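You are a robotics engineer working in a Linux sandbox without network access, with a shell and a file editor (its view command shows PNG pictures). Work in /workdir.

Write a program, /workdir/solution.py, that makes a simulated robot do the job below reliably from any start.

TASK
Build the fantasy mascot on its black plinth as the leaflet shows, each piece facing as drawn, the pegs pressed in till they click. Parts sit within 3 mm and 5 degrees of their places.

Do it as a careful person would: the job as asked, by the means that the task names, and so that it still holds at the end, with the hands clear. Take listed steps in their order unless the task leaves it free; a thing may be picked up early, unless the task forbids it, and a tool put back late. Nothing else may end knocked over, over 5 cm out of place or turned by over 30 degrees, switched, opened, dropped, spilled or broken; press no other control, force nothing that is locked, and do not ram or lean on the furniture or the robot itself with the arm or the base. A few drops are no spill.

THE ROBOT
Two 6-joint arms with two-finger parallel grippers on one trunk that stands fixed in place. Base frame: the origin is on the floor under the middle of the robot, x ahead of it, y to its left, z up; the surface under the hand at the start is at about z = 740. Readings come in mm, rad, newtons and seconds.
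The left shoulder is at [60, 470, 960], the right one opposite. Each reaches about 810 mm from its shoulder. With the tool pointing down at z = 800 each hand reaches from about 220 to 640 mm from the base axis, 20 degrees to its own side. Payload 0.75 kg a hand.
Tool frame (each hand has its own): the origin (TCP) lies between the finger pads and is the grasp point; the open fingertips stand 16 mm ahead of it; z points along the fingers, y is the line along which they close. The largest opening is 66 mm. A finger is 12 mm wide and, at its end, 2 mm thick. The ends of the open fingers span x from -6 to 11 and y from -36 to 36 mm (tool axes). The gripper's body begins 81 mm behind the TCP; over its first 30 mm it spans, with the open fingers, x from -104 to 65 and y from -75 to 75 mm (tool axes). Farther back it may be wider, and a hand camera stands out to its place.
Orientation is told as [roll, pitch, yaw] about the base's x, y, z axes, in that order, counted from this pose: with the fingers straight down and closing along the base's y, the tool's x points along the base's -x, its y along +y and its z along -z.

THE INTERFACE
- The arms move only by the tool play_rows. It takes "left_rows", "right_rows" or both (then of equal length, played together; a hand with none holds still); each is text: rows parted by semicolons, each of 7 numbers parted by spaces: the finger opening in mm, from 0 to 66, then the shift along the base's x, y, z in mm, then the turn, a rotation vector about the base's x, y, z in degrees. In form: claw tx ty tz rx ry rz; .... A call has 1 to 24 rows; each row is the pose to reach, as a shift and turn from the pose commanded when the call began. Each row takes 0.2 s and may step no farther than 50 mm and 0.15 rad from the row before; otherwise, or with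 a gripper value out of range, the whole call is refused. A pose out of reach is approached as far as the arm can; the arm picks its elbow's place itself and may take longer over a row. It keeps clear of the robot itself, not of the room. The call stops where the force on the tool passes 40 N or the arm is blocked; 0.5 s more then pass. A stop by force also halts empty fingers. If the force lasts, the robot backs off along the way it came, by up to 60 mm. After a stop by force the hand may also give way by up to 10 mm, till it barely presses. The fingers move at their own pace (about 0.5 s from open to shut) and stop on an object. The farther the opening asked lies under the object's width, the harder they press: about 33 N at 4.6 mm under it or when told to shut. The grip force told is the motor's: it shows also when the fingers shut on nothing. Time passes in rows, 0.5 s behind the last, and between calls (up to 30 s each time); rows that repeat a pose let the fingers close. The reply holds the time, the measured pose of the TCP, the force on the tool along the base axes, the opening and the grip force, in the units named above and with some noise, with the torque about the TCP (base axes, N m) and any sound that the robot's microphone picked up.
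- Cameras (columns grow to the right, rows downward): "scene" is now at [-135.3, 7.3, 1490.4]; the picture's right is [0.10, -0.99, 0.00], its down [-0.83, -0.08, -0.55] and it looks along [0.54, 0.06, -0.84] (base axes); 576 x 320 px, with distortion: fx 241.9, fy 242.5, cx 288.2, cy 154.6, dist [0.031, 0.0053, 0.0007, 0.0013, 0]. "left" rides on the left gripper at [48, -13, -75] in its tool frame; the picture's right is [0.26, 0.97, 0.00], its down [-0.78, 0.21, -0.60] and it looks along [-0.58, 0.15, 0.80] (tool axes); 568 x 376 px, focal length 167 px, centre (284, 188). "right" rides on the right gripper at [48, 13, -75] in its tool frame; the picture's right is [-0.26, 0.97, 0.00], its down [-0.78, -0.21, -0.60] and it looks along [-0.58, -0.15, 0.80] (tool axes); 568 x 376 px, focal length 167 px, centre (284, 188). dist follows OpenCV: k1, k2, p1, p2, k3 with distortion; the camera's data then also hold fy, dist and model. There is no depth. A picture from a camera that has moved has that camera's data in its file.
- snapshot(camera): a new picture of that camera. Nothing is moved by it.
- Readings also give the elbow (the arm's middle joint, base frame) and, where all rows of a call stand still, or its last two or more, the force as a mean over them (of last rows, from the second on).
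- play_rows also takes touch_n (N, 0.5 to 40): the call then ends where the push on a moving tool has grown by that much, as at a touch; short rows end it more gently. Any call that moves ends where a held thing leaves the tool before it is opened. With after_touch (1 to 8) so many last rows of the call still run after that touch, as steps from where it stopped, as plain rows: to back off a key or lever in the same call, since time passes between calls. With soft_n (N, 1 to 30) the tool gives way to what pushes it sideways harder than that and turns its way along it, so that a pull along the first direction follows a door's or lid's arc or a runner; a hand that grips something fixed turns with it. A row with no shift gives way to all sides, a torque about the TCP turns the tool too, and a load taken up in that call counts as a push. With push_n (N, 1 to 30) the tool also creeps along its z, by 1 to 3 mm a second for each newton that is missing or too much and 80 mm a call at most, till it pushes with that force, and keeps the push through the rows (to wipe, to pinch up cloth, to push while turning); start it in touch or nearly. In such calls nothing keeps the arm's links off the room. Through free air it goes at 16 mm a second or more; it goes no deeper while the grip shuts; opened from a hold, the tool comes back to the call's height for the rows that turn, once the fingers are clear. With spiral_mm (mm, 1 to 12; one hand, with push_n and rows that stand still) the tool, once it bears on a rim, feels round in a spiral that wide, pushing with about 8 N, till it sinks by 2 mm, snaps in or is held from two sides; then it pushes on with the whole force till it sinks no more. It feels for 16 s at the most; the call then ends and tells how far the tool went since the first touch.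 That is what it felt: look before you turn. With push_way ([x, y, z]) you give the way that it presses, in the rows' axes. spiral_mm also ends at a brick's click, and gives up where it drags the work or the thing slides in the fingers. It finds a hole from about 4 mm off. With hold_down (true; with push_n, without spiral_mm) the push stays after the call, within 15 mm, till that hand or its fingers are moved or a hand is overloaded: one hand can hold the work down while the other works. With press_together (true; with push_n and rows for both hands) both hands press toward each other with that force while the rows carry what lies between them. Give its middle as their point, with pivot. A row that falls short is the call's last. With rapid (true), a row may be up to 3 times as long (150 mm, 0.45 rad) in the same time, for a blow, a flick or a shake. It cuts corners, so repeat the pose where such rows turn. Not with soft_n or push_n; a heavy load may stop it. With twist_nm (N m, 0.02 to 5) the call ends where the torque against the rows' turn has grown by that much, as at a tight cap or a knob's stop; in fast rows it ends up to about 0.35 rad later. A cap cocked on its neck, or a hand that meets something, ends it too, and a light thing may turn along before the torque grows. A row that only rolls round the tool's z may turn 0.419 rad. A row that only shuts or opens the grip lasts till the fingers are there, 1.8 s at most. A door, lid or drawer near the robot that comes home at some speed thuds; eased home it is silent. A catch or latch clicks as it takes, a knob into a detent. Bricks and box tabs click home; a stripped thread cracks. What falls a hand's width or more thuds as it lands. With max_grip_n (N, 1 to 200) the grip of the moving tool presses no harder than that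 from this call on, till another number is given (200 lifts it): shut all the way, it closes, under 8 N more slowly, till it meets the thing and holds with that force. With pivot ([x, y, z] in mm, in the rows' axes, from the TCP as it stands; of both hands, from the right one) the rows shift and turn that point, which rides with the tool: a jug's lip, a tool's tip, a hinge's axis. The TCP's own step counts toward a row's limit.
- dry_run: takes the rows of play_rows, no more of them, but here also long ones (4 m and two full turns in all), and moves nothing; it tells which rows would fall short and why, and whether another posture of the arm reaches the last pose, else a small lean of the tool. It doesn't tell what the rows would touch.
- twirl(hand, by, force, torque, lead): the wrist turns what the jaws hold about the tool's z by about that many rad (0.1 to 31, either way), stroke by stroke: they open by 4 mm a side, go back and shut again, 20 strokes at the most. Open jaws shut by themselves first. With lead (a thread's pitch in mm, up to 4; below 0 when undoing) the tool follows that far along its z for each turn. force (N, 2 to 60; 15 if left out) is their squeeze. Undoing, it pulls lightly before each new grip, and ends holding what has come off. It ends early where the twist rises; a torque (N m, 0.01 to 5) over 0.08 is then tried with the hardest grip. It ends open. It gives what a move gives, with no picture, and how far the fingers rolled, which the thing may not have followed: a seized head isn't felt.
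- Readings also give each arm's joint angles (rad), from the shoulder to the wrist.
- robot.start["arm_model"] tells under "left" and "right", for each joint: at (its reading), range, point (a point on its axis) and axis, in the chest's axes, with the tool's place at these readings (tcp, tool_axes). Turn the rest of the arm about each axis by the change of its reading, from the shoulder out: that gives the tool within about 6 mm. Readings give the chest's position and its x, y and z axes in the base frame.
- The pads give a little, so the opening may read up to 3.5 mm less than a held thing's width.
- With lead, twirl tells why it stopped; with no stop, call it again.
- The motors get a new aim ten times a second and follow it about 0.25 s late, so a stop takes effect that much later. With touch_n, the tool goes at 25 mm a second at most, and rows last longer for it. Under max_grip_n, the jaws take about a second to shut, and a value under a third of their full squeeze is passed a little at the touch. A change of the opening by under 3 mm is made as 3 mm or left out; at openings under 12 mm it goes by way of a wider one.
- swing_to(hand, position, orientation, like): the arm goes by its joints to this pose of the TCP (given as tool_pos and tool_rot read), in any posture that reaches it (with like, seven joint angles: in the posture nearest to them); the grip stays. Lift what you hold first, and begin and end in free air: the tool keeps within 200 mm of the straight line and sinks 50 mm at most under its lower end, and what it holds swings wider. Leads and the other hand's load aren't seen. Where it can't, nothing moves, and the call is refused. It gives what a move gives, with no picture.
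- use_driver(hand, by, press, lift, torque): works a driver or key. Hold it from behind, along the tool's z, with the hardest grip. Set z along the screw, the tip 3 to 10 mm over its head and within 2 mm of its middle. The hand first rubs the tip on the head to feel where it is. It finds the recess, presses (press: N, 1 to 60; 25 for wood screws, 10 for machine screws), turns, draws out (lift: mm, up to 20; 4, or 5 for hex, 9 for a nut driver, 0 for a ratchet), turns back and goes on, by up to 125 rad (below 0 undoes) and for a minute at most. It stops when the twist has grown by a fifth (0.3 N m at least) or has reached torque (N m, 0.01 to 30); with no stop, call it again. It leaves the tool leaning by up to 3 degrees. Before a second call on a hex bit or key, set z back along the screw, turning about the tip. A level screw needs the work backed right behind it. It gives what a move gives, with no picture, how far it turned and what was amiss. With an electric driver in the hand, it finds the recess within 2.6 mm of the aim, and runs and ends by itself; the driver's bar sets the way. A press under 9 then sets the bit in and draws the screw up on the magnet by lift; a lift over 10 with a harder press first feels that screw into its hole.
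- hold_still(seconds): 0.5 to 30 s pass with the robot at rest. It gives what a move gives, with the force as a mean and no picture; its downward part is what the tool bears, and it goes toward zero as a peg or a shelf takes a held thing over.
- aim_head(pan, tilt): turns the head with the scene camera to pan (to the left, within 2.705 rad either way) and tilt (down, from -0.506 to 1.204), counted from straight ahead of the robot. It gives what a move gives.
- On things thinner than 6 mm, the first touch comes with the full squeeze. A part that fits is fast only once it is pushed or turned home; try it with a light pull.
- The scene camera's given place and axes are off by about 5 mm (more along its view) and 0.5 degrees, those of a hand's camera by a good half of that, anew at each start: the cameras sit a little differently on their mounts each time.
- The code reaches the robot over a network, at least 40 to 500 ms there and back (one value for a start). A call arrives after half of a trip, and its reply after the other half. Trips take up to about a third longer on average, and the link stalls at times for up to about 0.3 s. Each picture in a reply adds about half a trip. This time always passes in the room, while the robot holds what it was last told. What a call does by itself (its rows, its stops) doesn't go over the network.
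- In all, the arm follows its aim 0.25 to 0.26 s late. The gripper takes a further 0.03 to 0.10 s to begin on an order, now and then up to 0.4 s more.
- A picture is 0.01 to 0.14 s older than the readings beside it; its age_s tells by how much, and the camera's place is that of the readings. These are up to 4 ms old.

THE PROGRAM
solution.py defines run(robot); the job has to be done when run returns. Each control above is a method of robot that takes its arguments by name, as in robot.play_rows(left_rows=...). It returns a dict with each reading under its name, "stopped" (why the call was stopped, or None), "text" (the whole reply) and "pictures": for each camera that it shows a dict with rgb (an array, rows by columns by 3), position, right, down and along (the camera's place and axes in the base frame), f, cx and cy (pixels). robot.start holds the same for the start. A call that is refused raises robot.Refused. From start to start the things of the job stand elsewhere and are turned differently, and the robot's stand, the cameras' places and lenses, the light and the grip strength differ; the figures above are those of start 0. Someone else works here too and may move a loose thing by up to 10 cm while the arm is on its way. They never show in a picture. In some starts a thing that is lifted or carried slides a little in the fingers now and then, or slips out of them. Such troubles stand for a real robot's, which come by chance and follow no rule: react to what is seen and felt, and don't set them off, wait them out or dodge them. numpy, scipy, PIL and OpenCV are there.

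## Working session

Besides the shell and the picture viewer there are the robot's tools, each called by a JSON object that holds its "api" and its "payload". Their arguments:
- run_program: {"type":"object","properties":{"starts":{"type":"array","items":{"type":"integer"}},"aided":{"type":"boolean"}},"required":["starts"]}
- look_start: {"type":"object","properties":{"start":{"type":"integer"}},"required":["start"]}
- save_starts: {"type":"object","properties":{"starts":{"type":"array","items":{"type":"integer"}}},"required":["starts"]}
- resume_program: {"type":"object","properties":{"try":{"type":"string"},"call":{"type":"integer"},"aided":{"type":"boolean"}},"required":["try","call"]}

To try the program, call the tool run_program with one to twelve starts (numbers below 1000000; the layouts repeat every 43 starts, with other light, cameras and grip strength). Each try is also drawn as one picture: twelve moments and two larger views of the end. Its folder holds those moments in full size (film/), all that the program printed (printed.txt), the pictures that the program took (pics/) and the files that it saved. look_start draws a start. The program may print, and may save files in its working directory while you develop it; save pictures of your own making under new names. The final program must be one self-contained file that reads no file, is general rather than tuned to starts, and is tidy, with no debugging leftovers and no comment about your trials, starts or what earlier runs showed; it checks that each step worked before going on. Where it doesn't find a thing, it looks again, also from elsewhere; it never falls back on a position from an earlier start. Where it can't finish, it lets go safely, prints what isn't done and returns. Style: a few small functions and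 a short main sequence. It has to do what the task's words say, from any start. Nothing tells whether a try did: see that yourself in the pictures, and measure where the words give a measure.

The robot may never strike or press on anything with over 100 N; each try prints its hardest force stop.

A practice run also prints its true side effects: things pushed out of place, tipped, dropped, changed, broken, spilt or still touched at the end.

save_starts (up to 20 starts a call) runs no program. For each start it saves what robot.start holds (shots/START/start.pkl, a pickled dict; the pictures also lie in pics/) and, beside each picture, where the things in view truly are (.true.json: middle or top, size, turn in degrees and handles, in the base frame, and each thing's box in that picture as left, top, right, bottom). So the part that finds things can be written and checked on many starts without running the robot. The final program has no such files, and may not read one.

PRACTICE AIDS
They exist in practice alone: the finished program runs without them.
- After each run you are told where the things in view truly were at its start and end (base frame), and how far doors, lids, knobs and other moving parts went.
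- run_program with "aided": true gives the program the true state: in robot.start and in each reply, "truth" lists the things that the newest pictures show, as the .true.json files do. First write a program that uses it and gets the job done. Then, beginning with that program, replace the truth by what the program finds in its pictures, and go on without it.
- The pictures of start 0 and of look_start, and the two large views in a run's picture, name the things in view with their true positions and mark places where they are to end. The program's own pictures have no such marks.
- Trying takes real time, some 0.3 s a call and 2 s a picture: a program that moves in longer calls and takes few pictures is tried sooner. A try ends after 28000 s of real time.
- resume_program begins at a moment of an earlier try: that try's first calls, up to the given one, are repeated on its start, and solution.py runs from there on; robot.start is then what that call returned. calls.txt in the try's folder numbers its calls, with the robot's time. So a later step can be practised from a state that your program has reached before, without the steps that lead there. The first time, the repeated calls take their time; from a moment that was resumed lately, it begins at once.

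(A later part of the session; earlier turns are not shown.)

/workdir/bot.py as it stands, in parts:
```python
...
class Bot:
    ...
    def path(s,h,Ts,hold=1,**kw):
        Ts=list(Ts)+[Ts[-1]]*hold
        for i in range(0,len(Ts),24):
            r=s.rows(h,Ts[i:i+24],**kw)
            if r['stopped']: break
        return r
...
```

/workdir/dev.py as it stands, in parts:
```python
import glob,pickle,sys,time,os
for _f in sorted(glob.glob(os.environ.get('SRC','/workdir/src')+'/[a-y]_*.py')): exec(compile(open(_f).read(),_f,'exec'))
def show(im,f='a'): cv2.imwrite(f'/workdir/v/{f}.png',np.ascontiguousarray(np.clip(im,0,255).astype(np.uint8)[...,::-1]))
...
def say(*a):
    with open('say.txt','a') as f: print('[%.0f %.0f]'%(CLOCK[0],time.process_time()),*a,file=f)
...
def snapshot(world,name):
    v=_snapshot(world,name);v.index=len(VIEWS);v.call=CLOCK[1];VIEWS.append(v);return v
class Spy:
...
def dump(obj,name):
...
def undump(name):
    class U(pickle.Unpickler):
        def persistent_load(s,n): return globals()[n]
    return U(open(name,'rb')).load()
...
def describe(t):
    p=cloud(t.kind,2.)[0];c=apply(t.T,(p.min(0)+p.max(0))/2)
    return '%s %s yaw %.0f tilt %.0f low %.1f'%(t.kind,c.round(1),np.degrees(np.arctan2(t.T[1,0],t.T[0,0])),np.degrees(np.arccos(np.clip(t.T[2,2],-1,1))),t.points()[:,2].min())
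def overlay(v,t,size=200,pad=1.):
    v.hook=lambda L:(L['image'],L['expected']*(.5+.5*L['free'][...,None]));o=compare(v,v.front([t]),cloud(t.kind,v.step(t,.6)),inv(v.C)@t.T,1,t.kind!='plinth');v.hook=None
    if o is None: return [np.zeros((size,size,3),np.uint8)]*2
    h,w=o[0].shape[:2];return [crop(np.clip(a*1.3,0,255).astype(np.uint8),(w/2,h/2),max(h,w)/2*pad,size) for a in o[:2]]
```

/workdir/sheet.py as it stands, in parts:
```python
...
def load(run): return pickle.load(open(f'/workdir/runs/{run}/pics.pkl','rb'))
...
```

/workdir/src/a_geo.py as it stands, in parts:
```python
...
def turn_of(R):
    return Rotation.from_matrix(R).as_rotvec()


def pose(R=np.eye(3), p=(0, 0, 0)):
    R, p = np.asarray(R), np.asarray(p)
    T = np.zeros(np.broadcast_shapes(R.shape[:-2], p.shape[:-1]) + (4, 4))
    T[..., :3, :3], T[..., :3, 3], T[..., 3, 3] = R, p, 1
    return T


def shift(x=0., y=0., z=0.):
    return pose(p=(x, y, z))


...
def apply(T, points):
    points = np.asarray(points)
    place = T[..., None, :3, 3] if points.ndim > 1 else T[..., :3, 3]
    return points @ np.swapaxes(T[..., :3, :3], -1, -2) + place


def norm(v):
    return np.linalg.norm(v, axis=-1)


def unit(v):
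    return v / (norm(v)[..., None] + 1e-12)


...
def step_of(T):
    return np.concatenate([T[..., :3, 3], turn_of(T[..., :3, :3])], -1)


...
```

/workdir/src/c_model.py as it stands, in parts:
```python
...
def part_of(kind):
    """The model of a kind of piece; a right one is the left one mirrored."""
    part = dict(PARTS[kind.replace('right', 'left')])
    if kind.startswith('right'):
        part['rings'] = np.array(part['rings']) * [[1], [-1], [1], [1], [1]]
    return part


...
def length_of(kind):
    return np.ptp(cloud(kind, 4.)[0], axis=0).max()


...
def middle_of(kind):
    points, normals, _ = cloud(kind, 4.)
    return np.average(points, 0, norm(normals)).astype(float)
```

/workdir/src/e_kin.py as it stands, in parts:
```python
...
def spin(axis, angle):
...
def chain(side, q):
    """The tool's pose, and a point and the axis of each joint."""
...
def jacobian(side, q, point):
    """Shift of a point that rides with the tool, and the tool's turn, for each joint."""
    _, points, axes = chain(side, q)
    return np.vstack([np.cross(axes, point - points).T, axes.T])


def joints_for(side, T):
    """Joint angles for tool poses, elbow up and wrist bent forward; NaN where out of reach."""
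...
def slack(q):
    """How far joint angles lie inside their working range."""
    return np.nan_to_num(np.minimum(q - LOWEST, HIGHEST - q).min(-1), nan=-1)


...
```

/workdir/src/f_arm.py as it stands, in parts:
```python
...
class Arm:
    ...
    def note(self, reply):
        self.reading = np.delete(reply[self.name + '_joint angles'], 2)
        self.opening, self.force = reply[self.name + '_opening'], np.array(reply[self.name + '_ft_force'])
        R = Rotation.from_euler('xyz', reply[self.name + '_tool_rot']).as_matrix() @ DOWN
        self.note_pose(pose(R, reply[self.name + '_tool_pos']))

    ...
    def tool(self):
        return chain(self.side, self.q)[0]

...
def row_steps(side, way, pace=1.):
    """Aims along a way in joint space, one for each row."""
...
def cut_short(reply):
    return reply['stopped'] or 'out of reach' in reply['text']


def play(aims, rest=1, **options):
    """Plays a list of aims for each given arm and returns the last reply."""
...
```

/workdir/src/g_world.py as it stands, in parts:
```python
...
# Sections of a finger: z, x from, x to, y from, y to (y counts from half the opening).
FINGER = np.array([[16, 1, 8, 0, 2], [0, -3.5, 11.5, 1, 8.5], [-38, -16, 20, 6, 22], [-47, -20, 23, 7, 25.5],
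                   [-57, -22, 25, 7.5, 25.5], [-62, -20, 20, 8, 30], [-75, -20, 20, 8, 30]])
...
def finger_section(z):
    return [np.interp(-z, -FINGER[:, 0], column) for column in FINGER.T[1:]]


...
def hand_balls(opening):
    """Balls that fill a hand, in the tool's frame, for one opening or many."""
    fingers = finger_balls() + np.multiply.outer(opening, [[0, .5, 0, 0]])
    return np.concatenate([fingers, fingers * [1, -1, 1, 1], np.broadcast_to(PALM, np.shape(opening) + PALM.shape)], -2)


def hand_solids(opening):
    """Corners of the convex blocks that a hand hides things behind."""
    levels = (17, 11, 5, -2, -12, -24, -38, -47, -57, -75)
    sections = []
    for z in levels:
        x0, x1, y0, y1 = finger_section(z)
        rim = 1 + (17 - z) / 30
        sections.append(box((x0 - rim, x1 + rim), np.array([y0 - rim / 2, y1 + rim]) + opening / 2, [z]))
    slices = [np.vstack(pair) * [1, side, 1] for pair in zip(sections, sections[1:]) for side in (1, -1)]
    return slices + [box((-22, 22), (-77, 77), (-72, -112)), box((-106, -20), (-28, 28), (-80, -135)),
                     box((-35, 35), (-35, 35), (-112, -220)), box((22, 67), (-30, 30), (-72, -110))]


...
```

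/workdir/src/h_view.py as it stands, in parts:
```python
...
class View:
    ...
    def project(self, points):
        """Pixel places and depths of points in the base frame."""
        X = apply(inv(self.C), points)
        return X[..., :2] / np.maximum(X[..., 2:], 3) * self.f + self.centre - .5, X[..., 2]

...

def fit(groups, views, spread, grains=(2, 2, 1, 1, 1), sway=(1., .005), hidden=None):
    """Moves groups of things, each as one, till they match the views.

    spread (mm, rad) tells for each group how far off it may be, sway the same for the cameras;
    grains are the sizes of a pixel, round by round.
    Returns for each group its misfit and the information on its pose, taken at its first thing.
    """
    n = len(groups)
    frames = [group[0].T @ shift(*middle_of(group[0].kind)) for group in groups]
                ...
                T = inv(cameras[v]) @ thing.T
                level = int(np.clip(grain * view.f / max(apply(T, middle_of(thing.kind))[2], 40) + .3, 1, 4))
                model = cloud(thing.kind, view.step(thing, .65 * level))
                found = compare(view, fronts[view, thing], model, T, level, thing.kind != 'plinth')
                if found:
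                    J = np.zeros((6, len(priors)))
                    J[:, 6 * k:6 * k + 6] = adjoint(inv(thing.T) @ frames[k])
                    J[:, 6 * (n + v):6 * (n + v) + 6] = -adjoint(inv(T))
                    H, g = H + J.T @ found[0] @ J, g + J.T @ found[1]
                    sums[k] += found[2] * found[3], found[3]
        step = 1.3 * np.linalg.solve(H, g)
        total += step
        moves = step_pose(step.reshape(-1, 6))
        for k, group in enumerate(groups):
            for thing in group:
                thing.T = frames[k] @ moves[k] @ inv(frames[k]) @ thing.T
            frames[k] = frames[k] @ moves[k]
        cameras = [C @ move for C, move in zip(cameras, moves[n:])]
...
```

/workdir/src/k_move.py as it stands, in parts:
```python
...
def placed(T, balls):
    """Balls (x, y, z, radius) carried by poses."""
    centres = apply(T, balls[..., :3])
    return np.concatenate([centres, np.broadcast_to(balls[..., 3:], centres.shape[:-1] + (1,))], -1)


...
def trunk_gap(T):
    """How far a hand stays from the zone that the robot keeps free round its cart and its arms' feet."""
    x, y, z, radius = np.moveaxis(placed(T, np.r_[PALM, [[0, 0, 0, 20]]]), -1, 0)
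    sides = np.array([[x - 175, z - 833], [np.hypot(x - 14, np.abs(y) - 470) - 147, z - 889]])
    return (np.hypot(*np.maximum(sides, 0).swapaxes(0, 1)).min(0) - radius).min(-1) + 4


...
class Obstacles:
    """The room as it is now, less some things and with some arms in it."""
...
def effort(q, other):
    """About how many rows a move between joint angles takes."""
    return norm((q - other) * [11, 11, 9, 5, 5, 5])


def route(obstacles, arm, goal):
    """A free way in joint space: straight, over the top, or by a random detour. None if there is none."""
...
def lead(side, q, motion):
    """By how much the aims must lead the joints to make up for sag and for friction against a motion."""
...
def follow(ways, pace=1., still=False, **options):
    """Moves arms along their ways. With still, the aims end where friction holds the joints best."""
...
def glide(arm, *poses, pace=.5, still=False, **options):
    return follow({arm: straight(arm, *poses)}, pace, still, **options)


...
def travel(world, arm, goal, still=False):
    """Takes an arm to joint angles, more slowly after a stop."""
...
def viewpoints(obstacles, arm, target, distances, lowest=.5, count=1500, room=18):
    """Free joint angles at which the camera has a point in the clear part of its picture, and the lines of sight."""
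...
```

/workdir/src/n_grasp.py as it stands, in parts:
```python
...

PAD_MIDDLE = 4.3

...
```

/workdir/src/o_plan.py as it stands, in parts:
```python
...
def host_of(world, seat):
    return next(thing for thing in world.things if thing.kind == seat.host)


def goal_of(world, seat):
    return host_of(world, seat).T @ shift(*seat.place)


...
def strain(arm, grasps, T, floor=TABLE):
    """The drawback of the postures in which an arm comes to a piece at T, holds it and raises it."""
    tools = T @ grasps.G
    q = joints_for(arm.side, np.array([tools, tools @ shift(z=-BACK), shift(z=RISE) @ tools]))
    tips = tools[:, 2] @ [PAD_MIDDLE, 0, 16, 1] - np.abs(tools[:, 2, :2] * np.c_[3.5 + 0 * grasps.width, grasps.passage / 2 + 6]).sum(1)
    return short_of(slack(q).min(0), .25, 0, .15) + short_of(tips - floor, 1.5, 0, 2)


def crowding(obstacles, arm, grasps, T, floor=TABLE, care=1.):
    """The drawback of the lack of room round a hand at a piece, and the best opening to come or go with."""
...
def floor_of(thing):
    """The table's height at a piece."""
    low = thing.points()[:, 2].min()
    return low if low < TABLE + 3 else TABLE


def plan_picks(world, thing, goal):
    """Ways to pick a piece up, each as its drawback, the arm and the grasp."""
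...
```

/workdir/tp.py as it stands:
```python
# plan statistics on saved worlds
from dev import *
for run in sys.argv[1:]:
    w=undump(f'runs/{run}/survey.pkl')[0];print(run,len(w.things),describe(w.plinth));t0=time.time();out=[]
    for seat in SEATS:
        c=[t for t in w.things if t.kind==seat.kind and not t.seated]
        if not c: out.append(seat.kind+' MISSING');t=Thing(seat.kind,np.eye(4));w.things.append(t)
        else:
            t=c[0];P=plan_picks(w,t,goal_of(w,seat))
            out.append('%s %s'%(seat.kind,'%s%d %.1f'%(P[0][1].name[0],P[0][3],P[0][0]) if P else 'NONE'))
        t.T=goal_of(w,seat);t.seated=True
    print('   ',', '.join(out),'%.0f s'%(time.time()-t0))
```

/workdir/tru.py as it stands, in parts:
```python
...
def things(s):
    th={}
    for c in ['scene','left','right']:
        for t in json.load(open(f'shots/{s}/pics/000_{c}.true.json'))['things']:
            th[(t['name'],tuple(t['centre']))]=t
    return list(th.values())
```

```bash
cd /workdir && cat > src/p_hands.py <<'EOF'
# ---------------------------------------------------------------- picking up and handing over


def settle(arm, T, mm=.7, tries=3):
    """Corrects the aim till the tool stands at a pose."""
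    for _ in range(tries):
        error = step_of(inv(arm.tool) @ T)
        say('    settle', error[:3].round(2), (error[3:] * 1000).round())  # DEV
        if norm(error[:3]) < mm and norm(error[3:]) < .015:
            return
        arm.trim = arm.trim + .5 * np.clip(joints_for(arm.side, T) - arm.q, -.01, .01)
        glide(arm, T, still=True)


def set_claw(arm, opening):
    arm.claw = opening
    return play({arm: [arm.aim]})


def take_hold(arm, thing, grasp):
    """Goes in from the pose behind a grasp and shuts the fingers on the piece."""
    T = thing.T @ grasp.G[0]
    glide(arm, T @ shift(z=-16), T @ shift(z=-10), pace=.4, still=True)
    settle(arm, T @ shift(z=-10), 1.)
    glide(arm, T, pace=.2, still=True)
    settle(arm, T)
    grip = inv(arm.tool) @ thing.T
    grip[1, 3] += (grasp.G[0, :3, 1] @ (inv(grip)[:3, 3] - grasp.G[0, :3, 3]))
    reply = set_claw(arm, 0.)
    say('  shut', thing.kind, arm.opening, grasp.width, reply[arm.name + '_grasp_force'])  # DEV
    return grip


def fit_load(arm, views, spread):
    """Measures how a piece sits in a hand."""
    before = arm.grip
    result = fit([[arm.load]], views, [spread], (2, 1.4, 1.4, 1, 1, .7, .7), sway=(.6, .003))
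    arm.grip = inv(arm.tool) @ arm.load.T
    say('  in hand', result.misfit, result.pixels, change(before, arm.grip))  # DEV
    return result


def pick(world, thing, arm, grasp):
    arm.claw = crowding(Obstacles(world, [thing]), arm, grasp, thing.T, floor_of(thing))[1][0]
    travel(world, arm, joints_for(arm.side, thing.T @ grasp.G[0] @ shift(z=-BACK)))
    before = thing.T  # DEV
    result = fit([[thing]], [snapshot(world, arm.name)], [(2, .03)], (2, 1.4, 1.4, 1, 1), sway=(.3, .001))
    say('  before pick', result.misfit, result.pixels, change(before, thing.T), 'claw', arm.claw)  # DEV
    grip = take_hold(arm, thing, grasp)
    arm.load, arm.grip = thing, grip
    glide(arm, shift(z=RISE) @ arm.tool, pace=.25)
    fit_load(arm, [snapshot(world, arm.name)], (2, .1))
EOF
cat > src/q_seat.py <<'EOF'
# ---------------------------------------------------------------- seating a piece


def depth_of(kind):
    """How deep a piece's joint goes."""
    pegs = part_of(kind).get('pegs')
    return -pegs[0][3] if pegs else 12


def watch(world, arm, holder, targets, distances=(135, 175)):
    """Takes an arm to where its camera has a clear view of points, from another side than the holder's camera."""
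    obstacles = Obstacles(world, [], [holder])
    q, sight = viewpoints(obstacles, arm, targets.mean(0), distances, .2, 4000)
    eyes = (chain(arm.side, q)[0] @ arm.lens)[:, None, None, :3, 3]
    rays = targets[:, None] + unit(eyes - targets[:, None]) * np.arange(10, 110, 4.)[:, None]
    gaps = Obstacles(world, [holder.load], [holder]).gaps(np.concatenate([rays, 0 * rays[..., :1]], -1), 4)
    alike = sight @ unit(targets.mean(0) - (holder.tool @ holder.lens)[:3, 3])
    costs = 8 * (gaps < 2.5).mean(1) + 3 * alike ** 2 + 4 * (sight[:, 2] + .5) ** 2 + .04 * effort(q, arm.q)
    for i in np.argsort(costs)[:6]:
        way = route(obstacles, arm, q[i])
        if way is not None:
            say('  watch', costs[i], gaps[i], sight[i], alike[i])  # DEV
            arm.trim = np.zeros(6)
            follow({arm: way}, still=True)
            return True
    return False


def assembly(world):
    return [world.plinth] + [thing for thing in world.things if thing.seated]


def measure(world, arm, hosts, views, spread, grains=(1.4, 1, 1, .7, .7)):
    """Fits the held piece and what it goes on; the rest of the mascot moves along."""
    before, grip = hosts[0].T, arm.grip
    result = fit([[arm.load], hosts], views, [spread, (2, .01)], grains, sway=(1., .004))
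    for thing in assembly(world):
        if thing not in hosts:
            thing.T = hosts[0].T @ inv(before) @ thing.T
    arm.grip = inv(arm.tool) @ arm.load.T
    say('  measure', result.misfit, result.pixels, 'grip', change(grip, arm.grip), 'host', change(before, hosts[0].T))  # DEV
    return result


def pushing(arm, point, force):
    """By how much the aims must lead the joints for the hand to push at a point with a force."""
    return jacobian(arm.side, arm.q, point)[:3].T @ force / 1000 / STIFFNESS
EOF
cat >> dev.py <<'EOF'
def change(A,B):
    d=step_of(inv(A)@B);return '%s mm %s deg'%(d[:3].round(1),np.degrees(d[3:]).round(1))
def ncalls(run): return int([l for l in open(f'/workdir/runs/{run}/calls.txt') if l.strip()][-1].split()[0].strip(':.'))
def revive(path,robot):
    w=undump(path)[0];w.robot=Spy(robot)
    for a in w.arms: a.robot=w.robot;a.note(robot.start)
    return w
def shots(views,things,name,size=260):
    ims=[]
    for v in views:
        ims.append(cv2.resize(v.image,(size*568//376,size)))
        for t in things: ims+=overlay(v,t,size)
    n=len(ims)//len(views);im=np.vstack([np.hstack(ims[i:i+n]) for i in range(0,len(ims),n)]);cv2.imwrite(name+'.png',np.ascontiguousarray(im[...,::-1]))
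EOF
tail -3 runs/017_start9/calls.txt | cut -c1-200; head -3 runs/017_start9/calls.txt | cut -c1-200; ls runs/017_start9
cat > solution.py <<'EOF'
import sys; sys.path.insert(0,'/workdir')
from dev import *
def run(robot):
    w=revive('/workdir/runs/017_start9/survey.pkl',robot)
    try: work(w)
    finally: dump((w,MOVES,VIEWS),'state.pkl')
def work(w):
    seat=SEATS[0]
    P=sorted([p+(t,) for t in w.things if t.kind==seat.kind for p in plan_picks(w,t,goal_of(w,seat))],key=lambda p:p[0])
    cost,arm,g,n,t=P[0];say(cost,arm.name,g,n,describe(t))
    pick(w,t,arm,g);shots(VIEWS[-2:],[t],'pick')
    d=depth_of(t.kind);host=host_of(w,seat)
    travel(w,arm,joints_for(arm.side,goal_of(w,seat)@shift(z=d+15)@inv(arm.grip)),still=True)
    watch(w,arm.other,arm,apply(goal_of(w,seat),np.array([[0,0,3.],[0,0,15],[0,0,45]])))
    for h in (d+15,d+5,d+4,d+4,d-3,3):
        T=goal_of(w,seat)@shift(z=h)@inv(arm.grip);glide(arm,T,pace=.2,still=True);settle(arm,T,.4)
        V=[snapshot(w,a.name) for a in w.arms];measure(w,arm,[host],V,(1.5,.04));say(h,'piece',change(goal_of(w,seat),t.T),arm.force)
    shots(V,[t,host],'low')
    base=arm.aim;point=goal_of(w,seat)[:3,3];T0=arm.tool
    unitpush=pushing(arm,point,-UP)
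    say('unit',unitpush*1000,arm.q)
    for F in (3,6,9,12,15,18,21,24,27,30):
        r=play({arm:[base+unitpush*F]},rest=2);say(F,(arm.tool[:3,3]-T0[:3,3]).round(2),turn_of(arm.tool[:3,:3]@T0[:3,:3].T),arm.force,r['stopped'],arm.opening)
        if F in(3,): say(r['text'])
        if 'click' in r['text']: say(r['text']);break
        if cut_short(r): say(r['text']);break
    V=[snapshot(w,a.name) for a in w.arms];measure(w,arm,[host],V,(1.5,.04));say('pressed',change(goal_of(w,seat),t.T))
    play({arm:row_steps(arm.side,np.array([arm.aim,arm.reading+lead(arm.side,arm.q,0)]),.3)},rest=2)
    V=[snapshot(w,a.name) for a in w.arms];measure(w,arm,[host],V,(1.5,.04));say('relaxed',change(goal_of(w,seat),t.T),arm.force)
    set_claw(arm,g.passage[0]+12);arm.load=None;t.seated=True
    glide(arm,arm.tool@shift(z=-BACK),pace=.3)
    V=[snapshot(w,a.name) for a in w.arms];r=fit([[t],[host]],V,[(2,.05),(2,.01)],(1.4,1,1,.7,.7));say('free',r.misfit,change(goal_of(w,seat),t.T))
    shots(V,[t,host],'end')
EOF
```

```text
178 317.0 s snapshot
179 319.6 s play_rows
180 320.1 s snapshot
1 0.9 s swing_to
2 2.1 s swing_to
3 5.3 s play_rows
calls.txt
film
film.png
pics
printed.txt
say.txt
solution.py
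survey.pkl
```

{"api": "resume_program", "payload": {"try": "017_start9", "call": 180}}

```text
start 9: the program crashed; ended at 336 s after 7 calls; force stops 1, the hardest at 40 N; side effects: none; picture: runs/020_start9/film.png
truly, at the start (base frame, mm): mascot plinth middle [380.0, -14.0, 751.0], turned 8.0 degrees; mascot body middle [278.0, 201.0, 773.0], turned -83.0 degrees; front leg middle [249.0, 364.0, 749.0], turned 149.0 degrees; front leg middle [330.0, 263.0, 749.0], turned -7.0 degrees; big hind leg middle [464.0, 310.0, 791.0], turned -91.0 degrees; big hind leg middle [503.0, 378.0, 750.0], turned 9.0 degrees; back spine middle [352.0, -190.0, 771.0], turned -88.0 degrees; back spine middle [354.0, -231.0, 771.0], turned 92.0 degrees; back spine middle [357.0, -276.0, 771.0], turned 2.0 degrees; back spine middle [357.0, -321.0, 771.0], turned -88.0 degrees; back spine middle [359.0, -363.0, 771.0], turned 92.0 degrees; ruffed neck middle [568.0, 234.0, 757.0], turned -171.0 degrees; curved tail middle [539.0, 118.0, 748.0], turned -47.0 degrees; left wing middle [567.0, -470.0, 744.0], turned -130.0 degrees; right wing middle [568.0, -313.0, 747.0], turned 150.0 degrees; mascot head middle [392.0, 407.0, 761.0], turned 88.0 degrees
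truly, at the end (base frame, mm): mascot plinth middle [380.0, -14.0, 751.0], turned 8.0 degrees; mascot body middle [278.0, 201.0, 773.0], turned -83.0 degrees; front leg middle [249.0, 364.0, 749.0], turned 149.0 degrees; front leg middle [330.0, 263.0, 749.0], turned -7.0 degrees; big hind leg middle [464.0, 310.0, 791.0], turned -91.0 degrees; big hind leg middle [503.0, 378.0, 750.0], turned 9.0 degrees; back spine middle [352.0, -190.0, 771.0], turned -88.0 degrees; back spine middle [354.0, -231.0, 771.0], turned 92.0 degrees; ruffed neck middle [568.0, 234.0, 757.0], turned -171.0 degrees; curved tail middle [539.0, 118.0, 748.0], turned -47.0 degrees; left wing middle [567.0, -470.0, 744.0], turned -130.0 degrees; right wing middle [568.0, -313.0, 747.0], turned 150.0 degrees; mascot head middle [392.0, 407.0, 761.0], turned 88.0 degrees; tail flame middle [536.0, -5.0, 747.0], turned -108.0 degrees; left horn middle [255.0, -304.0, 744.0], turned -23.0 degrees; left ear middle [308.0, -459.0, 745.0], turned -40.0 degrees
Traceback (most recent call last):
  File "solution.py", line 5, in run
    try: work(w)
         ~~~~^^^
  File "solution.py", line 11, in work
    pick(w,t,arm,g);shots(VIEWS[-2:],[t],'pick')
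    ~~~~^^^^^^^^^^^
  File "/workdir/src/p_hands.py", line 49, in pick
    grip = take_hold(arm, thing, grasp)
  File "/workdir/src/p_hands.py", line 26, in take_hold
    settle(arm, T)
    ~~~~~~^^^^^^^^
  File "/workdir/src/p_hands.py", line 12, in settle
    glide(arm, T, still=True)
    ~~~~~^^^^^^^^^^^^^^^^^^^^
  File "/workdir/src/k_move.py", line 170, in glide
    return follow({arm: straight(arm, *poses)}, pace, still, **options)
  File "/workdir/src/k_move.py", line 152, in follow
    raise Stopped('the arm was stopped')
dev.Stopped: the arm was stopped
```

```bash
cd /workdir/runs/020_start9 && cat say.txt; tail -8 calls.txt | cut -c1-250
```

```text
[0 3] 0.38979357341137677 left Grasps(G=array([[[ 0.004,  1.   ,  0.002, -0.012],
        [ 0.5  , -0.   , -0.866,  6.943],
        [-0.866,  0.004, -0.5  , 54.578],
        [ 0.   ,  0.   ,  0.   ,  1.   ]]]), width=array([22.137]), passage=array([23.813]), cost=array([0.39])) 0 front leg [254.2 363.4 748. ] yaw 148 tilt 89 low 738.8
[326 3]   before pick [0.146] [2137.] [ 0.2 -1.8 -0.8] mm [-0.1  0.4 -0.8] deg claw 39.81278038024902
[329 3]     settle [-0.48  0.3   0.33] [-3. -1. -1.]
[331 3]     settle [0.11 0.17 3.26] [-11.  -2.  15.]
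[333 3]     settle [0.21 0.26 3.2 ] [-9.  0. 15.]
[334 3] CUT ['stopped in row 3 (left hand): the force on the tool passed its limit at 40 N (the readings are from after the stop); the commanded pose is now the measured one']
180 320.1 s snapshot
181 326.0 s play_rows
182 326.4 s snapshot
183 328.9 s play_rows
184 330.9 s play_rows
185 332.6 s play_rows
186 334.1 s play_rows
187 335.4 s swing_to
```

View /workdir/runs/020_start9/film.png

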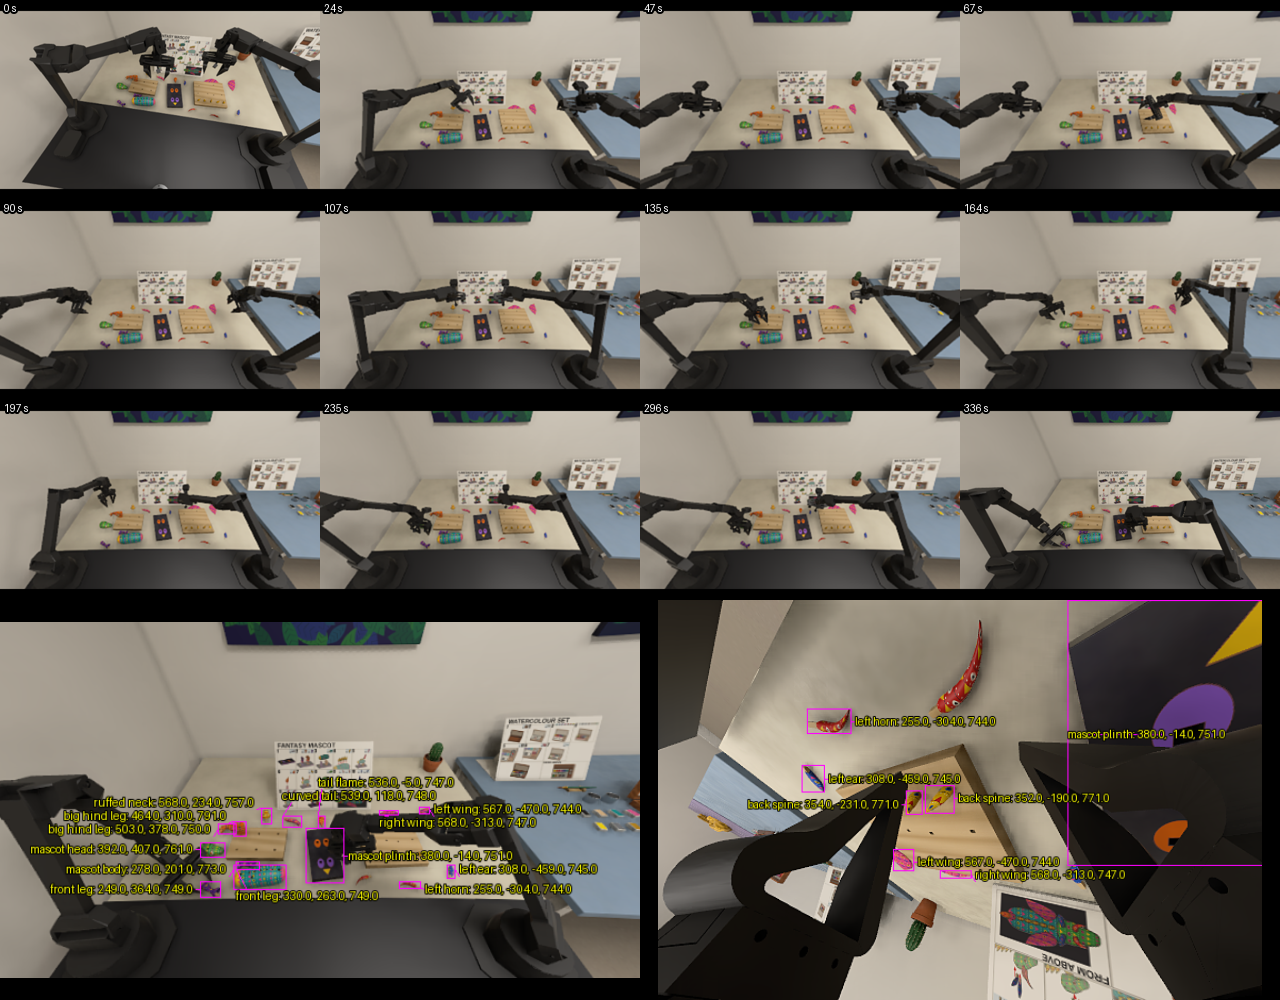

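```bash
cd /workdir && cat > t1.py <<'EOF'
from dev import *
w,M,V=undump('runs/020_start9/state.pkl')
a=w.arms[0];print(a.q,a.offset,a.mount,a.force,a.tool)
for m in M: print(m[1][-1],m[3],(m[1][-1]-m[3])*1000, (m[2]+m[4]-m[3])*1000)
T=chain(1,M[-1][3])[0];b=placed(T,hand_balls(39.8));print('low',(b[:,2]-b[:,3]).min(),trunk_gap(T))
J=jacobian(1,M[-1][3],T[:3,3]);J[:3]/=1000;print(np.linalg.inv(J.T).round(1))
t=min(w.things,key=lambda t:norm(t.middle-[250,363,748]));print(describe(t))
v=V[-1];im=cv2.resize(v.image,None,fx=2,fy=2,interpolation=cv2.INTER_CUBIC)
for s in hand_solids(v.hands[0][2])[:0]: pass
for z in (16,0,-38):
    x0,x1,y0,y1=finger_section(z)
    for sd in(1,-1):
        P=np.array([[x,sd*(y+v.hands[0][2]/2),z] for x in(x0,x1) for y in (y0,y1)]);uv=v.project(apply(v.tool,P))[0]
        for p in uv: cv2.circle(im,(int(p[0]*2+1),int(p[1]*2+1)),2,(255,0,0),-1)
show(np.hstack([im[100:560,300:860],np.vstack(overlay(v,t,230))]))
EOF
python3 t1.py
```

```text
[-0.045  0.367  2.511  0.813  0.673  0.231] [ 0.001  0.004  0.     0.001 -0.031  0.02 ] [-1.443  0.635 -4.049 -0.001 -0.003 -0.002] [0.1 0.6 7.8] [[ -0.47   -0.862  -0.189 263.559]
 [ -0.732   0.5    -0.462 388.663]
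 [  0.493  -0.079  -0.867 755.92 ]
 [  0.      0.      0.      1.   ]]
[-0.102  0.24   2.468  0.621  0.82   0.377] [-0.098  0.227  2.462  0.622  0.819  0.374] [-3.852 12.904  5.68  -0.939  0.193  3.075] [-3.852  2.65   2.46   0.44   0.912  3.075]
[-0.052  0.343  2.505  0.769  0.694  0.251] [-0.052  0.341  2.506  0.773  0.695  0.248] [ 0.184  2.263 -1.285 -3.446 -0.69   3.699] [ 0.184 -8.31  -3.433 -2.452  0.067  3.699]
[-0.033  0.378  2.509  0.817  0.663  0.213] [-0.045  0.366  2.513  0.818  0.67   0.22 ] [11.913 11.273 -3.71  -1.45  -6.909 -6.587] [11.913  0.556 -5.551 -0.576 -6.139 -6.587]
[-0.033  0.378  2.509  0.817  0.663  0.213] [-0.043  0.366  2.512  0.816  0.669  0.224] [ 10.03   11.724  -3.314   0.774  -5.387 -10.934] [ 15.03    6.007  -7.01    0.923  -8.071 -14.228]
[-0.033  0.378  2.509  0.817  0.663  0.213] [-0.045  0.368  2.51   0.812  0.673  0.231] [ 11.356   9.684  -1.127   4.458  -9.702 -17.365] [ 21.356   8.967  -6.479   4.994 -15.08  -25.658]
low 740.9131969407817 34.92018135860343
[[ 0.2  1.2 -3.6 -2.1  1.6  2.9]
 [-4.1  0.1 -0.2 -3.2  0.9 -1.1]
 [ 0.  -4.3  0.5 -3.5  2.6  4.5]
 [ 0.7 -0.4  0.1 -0.8 -0.6  1.6]
 [ 0.   0.4 -0.6 -1.2  0.8  1.5]
 [-0.2 -0.1  0.3  0.8 -0.3 -0. ]]
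front leg [253.6 362.9 746.3] yaw 149 tilt 89 low 737.0
```

View /workdir/v/a.png

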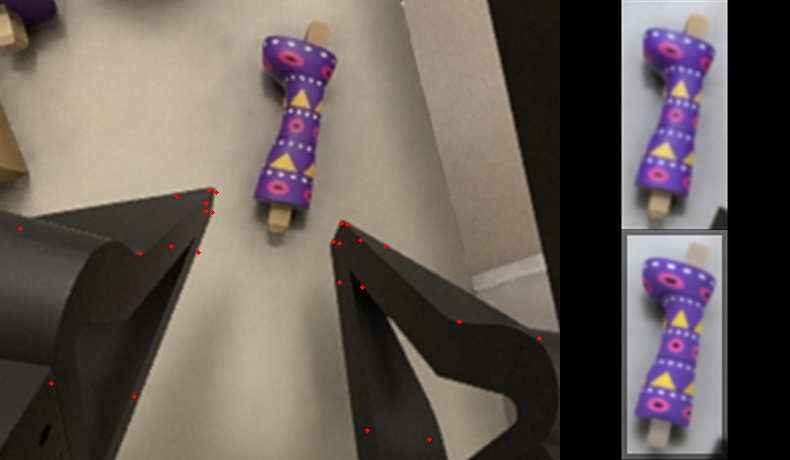

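```bash
cd /workdir && cp solution.py bak/sol_exp1.py && cat > solution.py <<'EOF'
import sys; sys.path.insert(0,'/workdir')
from dev import *
def run(robot):
    w=revive('/workdir/runs/017_start9/survey.pkl',robot)
    arm=w.arms[0];arm.claw=20.;ob=Obstacles(w)
    for axis,tilt in [(1,0),(1,-.26),(1,-.52),(1,-.78),(1,-1.),(0,.5),(0,-.5)]:
        for roll in (-np.pi/2,np.pi/2) if axis==0 else (0,np.pi):
            if axis==0 and roll>0: continue
            R=spin(2,.25)@spin(1,tilt if axis else -.5)@DOWN@spin(2,roll if axis else tilt*np.pi)
            if axis==1 and roll: R=spin(2,.25)@spin(1,tilt)@DOWN@spin(2,np.pi)
            T=pose(R,[440,530,0]);b=placed(T,hand_balls(20.));T[2,3]=740-(b[:,2]-b[:,3]).min()
            q=joints_for(1,shift(z=25)@T)
            if not slack(q)>-.12: say('skip',tilt,roll,q);continue
            try:
                travel(w,arm,q);glide(arm,shift(z=6)@T,pace=.25)
                for h in np.arange(4,-9,-2.):
                    glide(arm,shift(z=h)@T,pace=.2);lag=arm.tool[2,3]-T[2,3]-h
                    if lag>2.2: break
                X=arm.tool;say('up in tool',X[2,:3].round(3),'tcp z %.2f'%X[2,3],'model low %.2f'%(740+X[2,3]-T[2,3]),'lag %.1f'%lag,arm.force,arm.opening)
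                glide(arm,shift(z=25)@T)
            except Trouble as e: say(e)
EOF
```

```text
(no output)
```

{"api": "resume_program", "payload": {"try": "017_start9", "call": 180}}

```text
start 9: the program ran to its end; ended at 384 s after 38 calls; force stops 0; side effects: none; picture: runs/021_start9/film.png
truly, at the start (base frame, mm): mascot plinth middle [380.0, -14.0, 751.0], turned 8.0 degrees; mascot body middle [278.0, 201.0, 773.0], turned -83.0 degrees; front leg middle [249.0, 364.0, 749.0], turned 149.0 degrees; front leg middle [330.0, 263.0, 749.0], turned -7.0 degrees; big hind leg middle [464.0, 310.0, 791.0], turned -91.0 degrees; big hind leg middle [503.0, 378.0, 750.0], turned 9.0 degrees; back spine middle [352.0, -190.0, 771.0], turned -88.0 degrees; back spine middle [354.0, -231.0, 771.0], turned 92.0 degrees; back spine middle [357.0, -276.0, 771.0], turned 2.0 degrees; back spine middle [357.0, -321.0, 771.0], turned -88.0 degrees; back spine middle [359.0, -363.0, 771.0], turned 92.0 degrees; ruffed neck middle [568.0, 234.0, 757.0], turned -171.0 degrees; curved tail middle [539.0, 118.0, 748.0], turned -47.0 degrees; left wing middle [567.0, -470.0, 744.0], turned -130.0 degrees; right wing middle [568.0, -313.0, 747.0], turned 150.0 degrees; mascot head middle [392.0, 407.0, 761.0], turned 88.0 degrees
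truly, at the end (base frame, mm): mascot plinth middle [380.0, -14.0, 751.0], turned 8.0 degrees; mascot body middle [278.0, 201.0, 773.0], turned -83.0 degrees; front leg middle [249.0, 364.0, 749.0], turned 149.0 degrees; front leg middle [330.0, 263.0, 749.0], turned -7.0 degrees; big hind leg middle [464.0, 310.0, 791.0], turned -91.0 degrees; big hind leg middle [503.0, 378.0, 750.0], turned 9.0 degrees; back spine middle [352.0, -190.0, 771.0], turned -88.0 degrees; back spine middle [354.0, -231.0, 771.0], turned 92.0 degrees; ruffed neck middle [568.0, 234.0, 757.0], turned -171.0 degrees; curved tail middle [539.0, 118.0, 748.0], turned -47.0 degrees; left wing middle [567.0, -470.0, 744.0], turned -130.0 degrees; right wing middle [568.0, -313.0, 747.0], turned 150.0 degrees; mascot head middle [392.0, 407.0, 761.0], turned 88.0 degrees; tail flame middle [536.0, -5.0, 747.0], turned -108.0 degrees; left horn middle [255.0, -304.0, 744.0], turned -23.0 degrees; left ear middle [308.0, -459.0, 745.0], turned -40.0 degrees
```

```bash
cd /workdir && cat runs/021_start9/say.txt
```

```text
[333 0] up in tool [ 0.006  0.002 -1.   ] tcp z 754.22 model low 738.05 lag 4.1 [-7.3 -1.1 15.9] 19.9
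[334 0] skip 0 3.141592653589793 [-0.157  0.451  1.959 -0.     0.732 -3.048]
[345 0] up in tool [-0.256  0.    -0.967] tcp z 756.31 model low 738.83 lag 2.8 [-4.4 -1.1 13.8] 19.9
[362 1] up in tool [ 0.256  0.002 -0.967] tcp z 754.32 model low 739.14 lag 3.1 [-15.5  -2.6  17.5] 19.9
[363 1] skip -0.52 0 [-0.124  0.328  2.354 -2.31   0.084  2.421]
[363 1] skip -0.52 3.141592653589793 [-0.124  0.343  2.354 -2.428  0.095 -0.602]
[363 1] skip -0.78 0 [-0.103  0.394  2.495 -2.937  0.531  3.069]
[376 1] up in tool [ 0.708 -0.    -0.706] tcp z 751.02 model low 739.09 lag 3.1 [-18.3  -3.7  24.7] 20.3
[377 1] skip -1.0 0 [-0.085  0.535  2.561 -2.971  0.954  3.132]
[383 1] a pose is out of reach
[383 1] skip 0.5 -1.5707963267948966 [-0.126  0.32   2.341 -1.84   0.062  0.379]
[383 1] skip -0.5 -1.5707963267948966 [-0.126  0.32   2.341 -1.84   0.062 -2.762]
```

```bash
cd /workdir && cat > t2.py <<'EOF'
from dev import *
import collections
D=collections.defaultdict(list)
for run in '016_start8 017_start5 017_start9 017_start19 017_start29 017_start32 016_start39'.split():
    w,S,_,M,V=undump(f'runs/{run}/survey.pkl');V=[v for v in V if v.arm];print(run,[a.mount[:3].round(1) for a in w.arms])
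    for t in w.things[1:]:
        c=apply(t.T,middle_of(t.kind));T0=t.T
        for v in V:
            uv,z=v.project(c);d=norm(c-v.C[:3,3])
            if d<215 and 60<uv[0]<500 and 30<uv[1]<150:
                r=fit([[t]],[v],[(20,.2)],(1.4,1.4,1,1,1,.8),sway=(.01,.0001));c2=apply(t.T,middle_of(t.kind));t.T=T0
                if r.misfit[0]<.3: D[t.kind.replace('right','left')].append(((c2-c)@unit(c-v.C[:3,3])/d*100,d));D[run+v.arm.name].append(((c2-c)@unit(c-v.C[:3,3])/d*100,d))
for k,x in sorted(D.items()):
    x=np.array(x);print(k,len(x),'median %.2f %% mad %.2f'%(np.median(x[:,0]),1.48*np.median(np.abs(x[:,0]-np.median(x[:,0])))),x[:,1].mean().round())
EOF
timeout 550 python3 t2.py
```

```text
016_start8 [array([ 1.1,  0.8, -0.4]), array([-2.2,  1.9, -1.8])]
017_start5 [array([ 1. ,  1.3, -1.6]), array([-0.8, -1.2, -0.3])]
017_start9 [array([-1.4,  0.6, -4. ]), array([-0.3,  2. ,  1.8])]
017_start19 [array([2.2, 1.1, 0.3]), array([ 0.7,  0.8, -5.4])]
017_start29 [array([-1.9,  1. , -1.8]), array([-0.3, -1.2,  0.8])]
017_start32 [array([2.6, 1.2, 2.4]), array([-0.1, -3.5, -1.4])]
016_start39 [array([-1.5, -0.9,  1.2]), array([0.9, 0.7, 4. ])]
016_start39left 33 median 0.05 % mad 0.38 171.0
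016_start39right 57 median 0.25 % mad 0.76 156.0
016_start8left 31 median 0.25 % mad 0.37 160.0
016_start8right 45 median 0.12 % mad 0.70 150.0
017_start19left 29 median 0.43 % mad 0.34 168.0
017_start19right 46 median 0.77 % mad 1.42 154.0
017_start29left 16 median 0.57 % mad 0.74 160.0
017_start29right 53 median -0.09 % mad 1.16 148.0
017_start32left 26 median 0.39 % mad 0.55 163.0
017_start32right 38 median 0.37 % mad 1.30 158.0
017_start5left 31 median 0.59 % mad 0.63 174.0
017_start5right 60 median 0.51 % mad 1.20 152.0
017_start9left 29 median 0.69 % mad 0.81 173.0
017_start9right 44 median 0.78 % mad 1.64 153.0
body 14 median -0.01 % mad 0.21 198.0
flame 33 median 0.49 % mad 0.44 163.0
front leg 57 median 0.64 % mad 0.60 166.0
head 27 median 0.41 % mad 0.33 174.0
hind leg 45 median 0.36 % mad 0.40 165.0
left ear 64 median 0.90 % mad 1.39 151.0
left horn 44 median 0.99 % mad 1.00 156.0
left wing 43 median 0.11 % mad 0.33 163.0
neck 25 median -0.00 % mad 0.51 158.0
spine 159 median -0.12 % mad 1.56 147.0
tail 27 median 1.03 % mad 1.02 170.0
```

```bash
cd /workdir && python3 - <<'EOF'
import re
def sub(f,a,b):
    s=open(f).read();assert a in s,(f,a);open(f,'w').write(s.replace(a,b))
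sub('src/g_world.py','[16, 1, 8, 0, 2], [0, -3.5, 11.5, 1, 8.5]','[16, -2, 10, 0, 2], [0, -4.5, 12, 1, 8.5]')
sub('src/g_world.py','rim = 1 + (17 - z) / 30','rim = (17 - z) / 25')
sub('src/n_grasp.py','PAD_MIDDLE = 4.3','PAD_MIDDLE = 4.')
sub('src/o_plan.py','np.c_[3.5 + 0 * grasps.width','np.c_[6 + 0 * grasps.width')
sub('src/h_view.py',"""                    H, g = H + J.T @ found[0] @ J, g + J.T @ found[1]
""","""                    normal, pull = doubt_depth(thing.kind, T, *found[:2])
                    H, g = H + J.T @ normal @ J, g + J.T @ pull
""")
sub('src/h_view.py',"def fit(groups",'''def doubt_depth(kind, T, H, g):
    """Normal equations for the pose T that allow for an error of the distance, as one picture tells it poorly."""
    ray = np.r_[apply(T, middle_of(kind)) @ T[:3, :3], 0, 0, 0] * .6 / length_of(kind)
    along = H @ ray / (1 + ray @ H @ ray)
    return H - np.outer(along, H @ ray), g - along * (ray @ g)


def fit(groups''')
sub('src/p_hands.py',"""    settle(arm, T)
""","""    short = arm.tool[2, 3] - T[2, 3]
    say('  at grasp', change(T, arm.tool), arm.force)  # DEV
    if short > 1:
        glide(arm, shift(z=short) @ T, still=True)
""")
EOF
cp bak/sol_exp1.py solution.py
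```

```text
(no output)
```

{"api": "resume_program", "payload": {"try": "017_start9", "call": 180}}

```text
start 9: the program ran to its end; ended at 422 s after 62 calls; force stops 0; side effects: none; picture: runs/022_start9/film.png
truly, at the start (base frame, mm): mascot plinth middle [380.0, -14.0, 751.0], turned 8.0 degrees; mascot body middle [278.0, 201.0, 773.0], turned -83.0 degrees; front leg middle [249.0, 364.0, 749.0], turned 149.0 degrees; front leg middle [330.0, 263.0, 749.0], turned -7.0 degrees; big hind leg middle [464.0, 310.0, 791.0], turned -91.0 degrees; big hind leg middle [503.0, 378.0, 750.0], turned 9.0 degrees; back spine middle [352.0, -190.0, 771.0], turned -88.0 degrees; back spine middle [354.0, -231.0, 771.0], turned 92.0 degrees; back spine middle [357.0, -276.0, 771.0], turned 2.0 degrees; back spine middle [357.0, -321.0, 771.0], turned -88.0 degrees; back spine middle [359.0, -363.0, 771.0], turned 92.0 degrees; ruffed neck middle [568.0, 234.0, 757.0], turned -171.0 degrees; curved tail middle [539.0, 118.0, 748.0], turned -47.0 degrees; left wing middle [567.0, -470.0, 744.0], turned -130.0 degrees; right wing middle [568.0, -313.0, 747.0], turned 150.0 degrees; mascot head middle [392.0, 407.0, 761.0], turned 88.0 degrees
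truly, at the end (base frame, mm): mascot plinth middle [379.0, -14.0, 751.0], turned 8.0 degrees; mascot body middle [278.0, 201.0, 773.0], turned -83.0 degrees; front leg middle [334.0, -38.0, 791.0], turned 9.0 degrees; front leg middle [330.0, 263.0, 749.0], turned -7.0 degrees; ruffed neck middle [568.0, 234.0, 757.0], turned -171.0 degrees; curved tail middle [539.0, 118.0, 748.0], turned -47.0 degrees; left wing middle [567.0, -470.0, 744.0], turned -130.0 degrees; right wing middle [568.0, -313.0, 747.0], turned 150.0 degrees; mascot head middle [392.0, 407.0, 761.0], turned 88.0 degrees; tail flame middle [536.0, -5.0, 747.0], turned -108.0 degrees; left horn middle [255.0, -304.0, 744.0], turned -23.0 degrees; right horn middle [276.0, -151.0, 746.0], turned 12.0 degrees; right ear middle [526.0, -85.0, 745.0], turned -166.0 degrees; small drying block middle [424.0, 239.0, 751.0], turned -91.0 degrees; large drying block middle [436.0, -273.0, 751.0], turned -88.0 degrees; leaflet middle [704.0, -20.0, 873.0], turned -90.0 degrees
```

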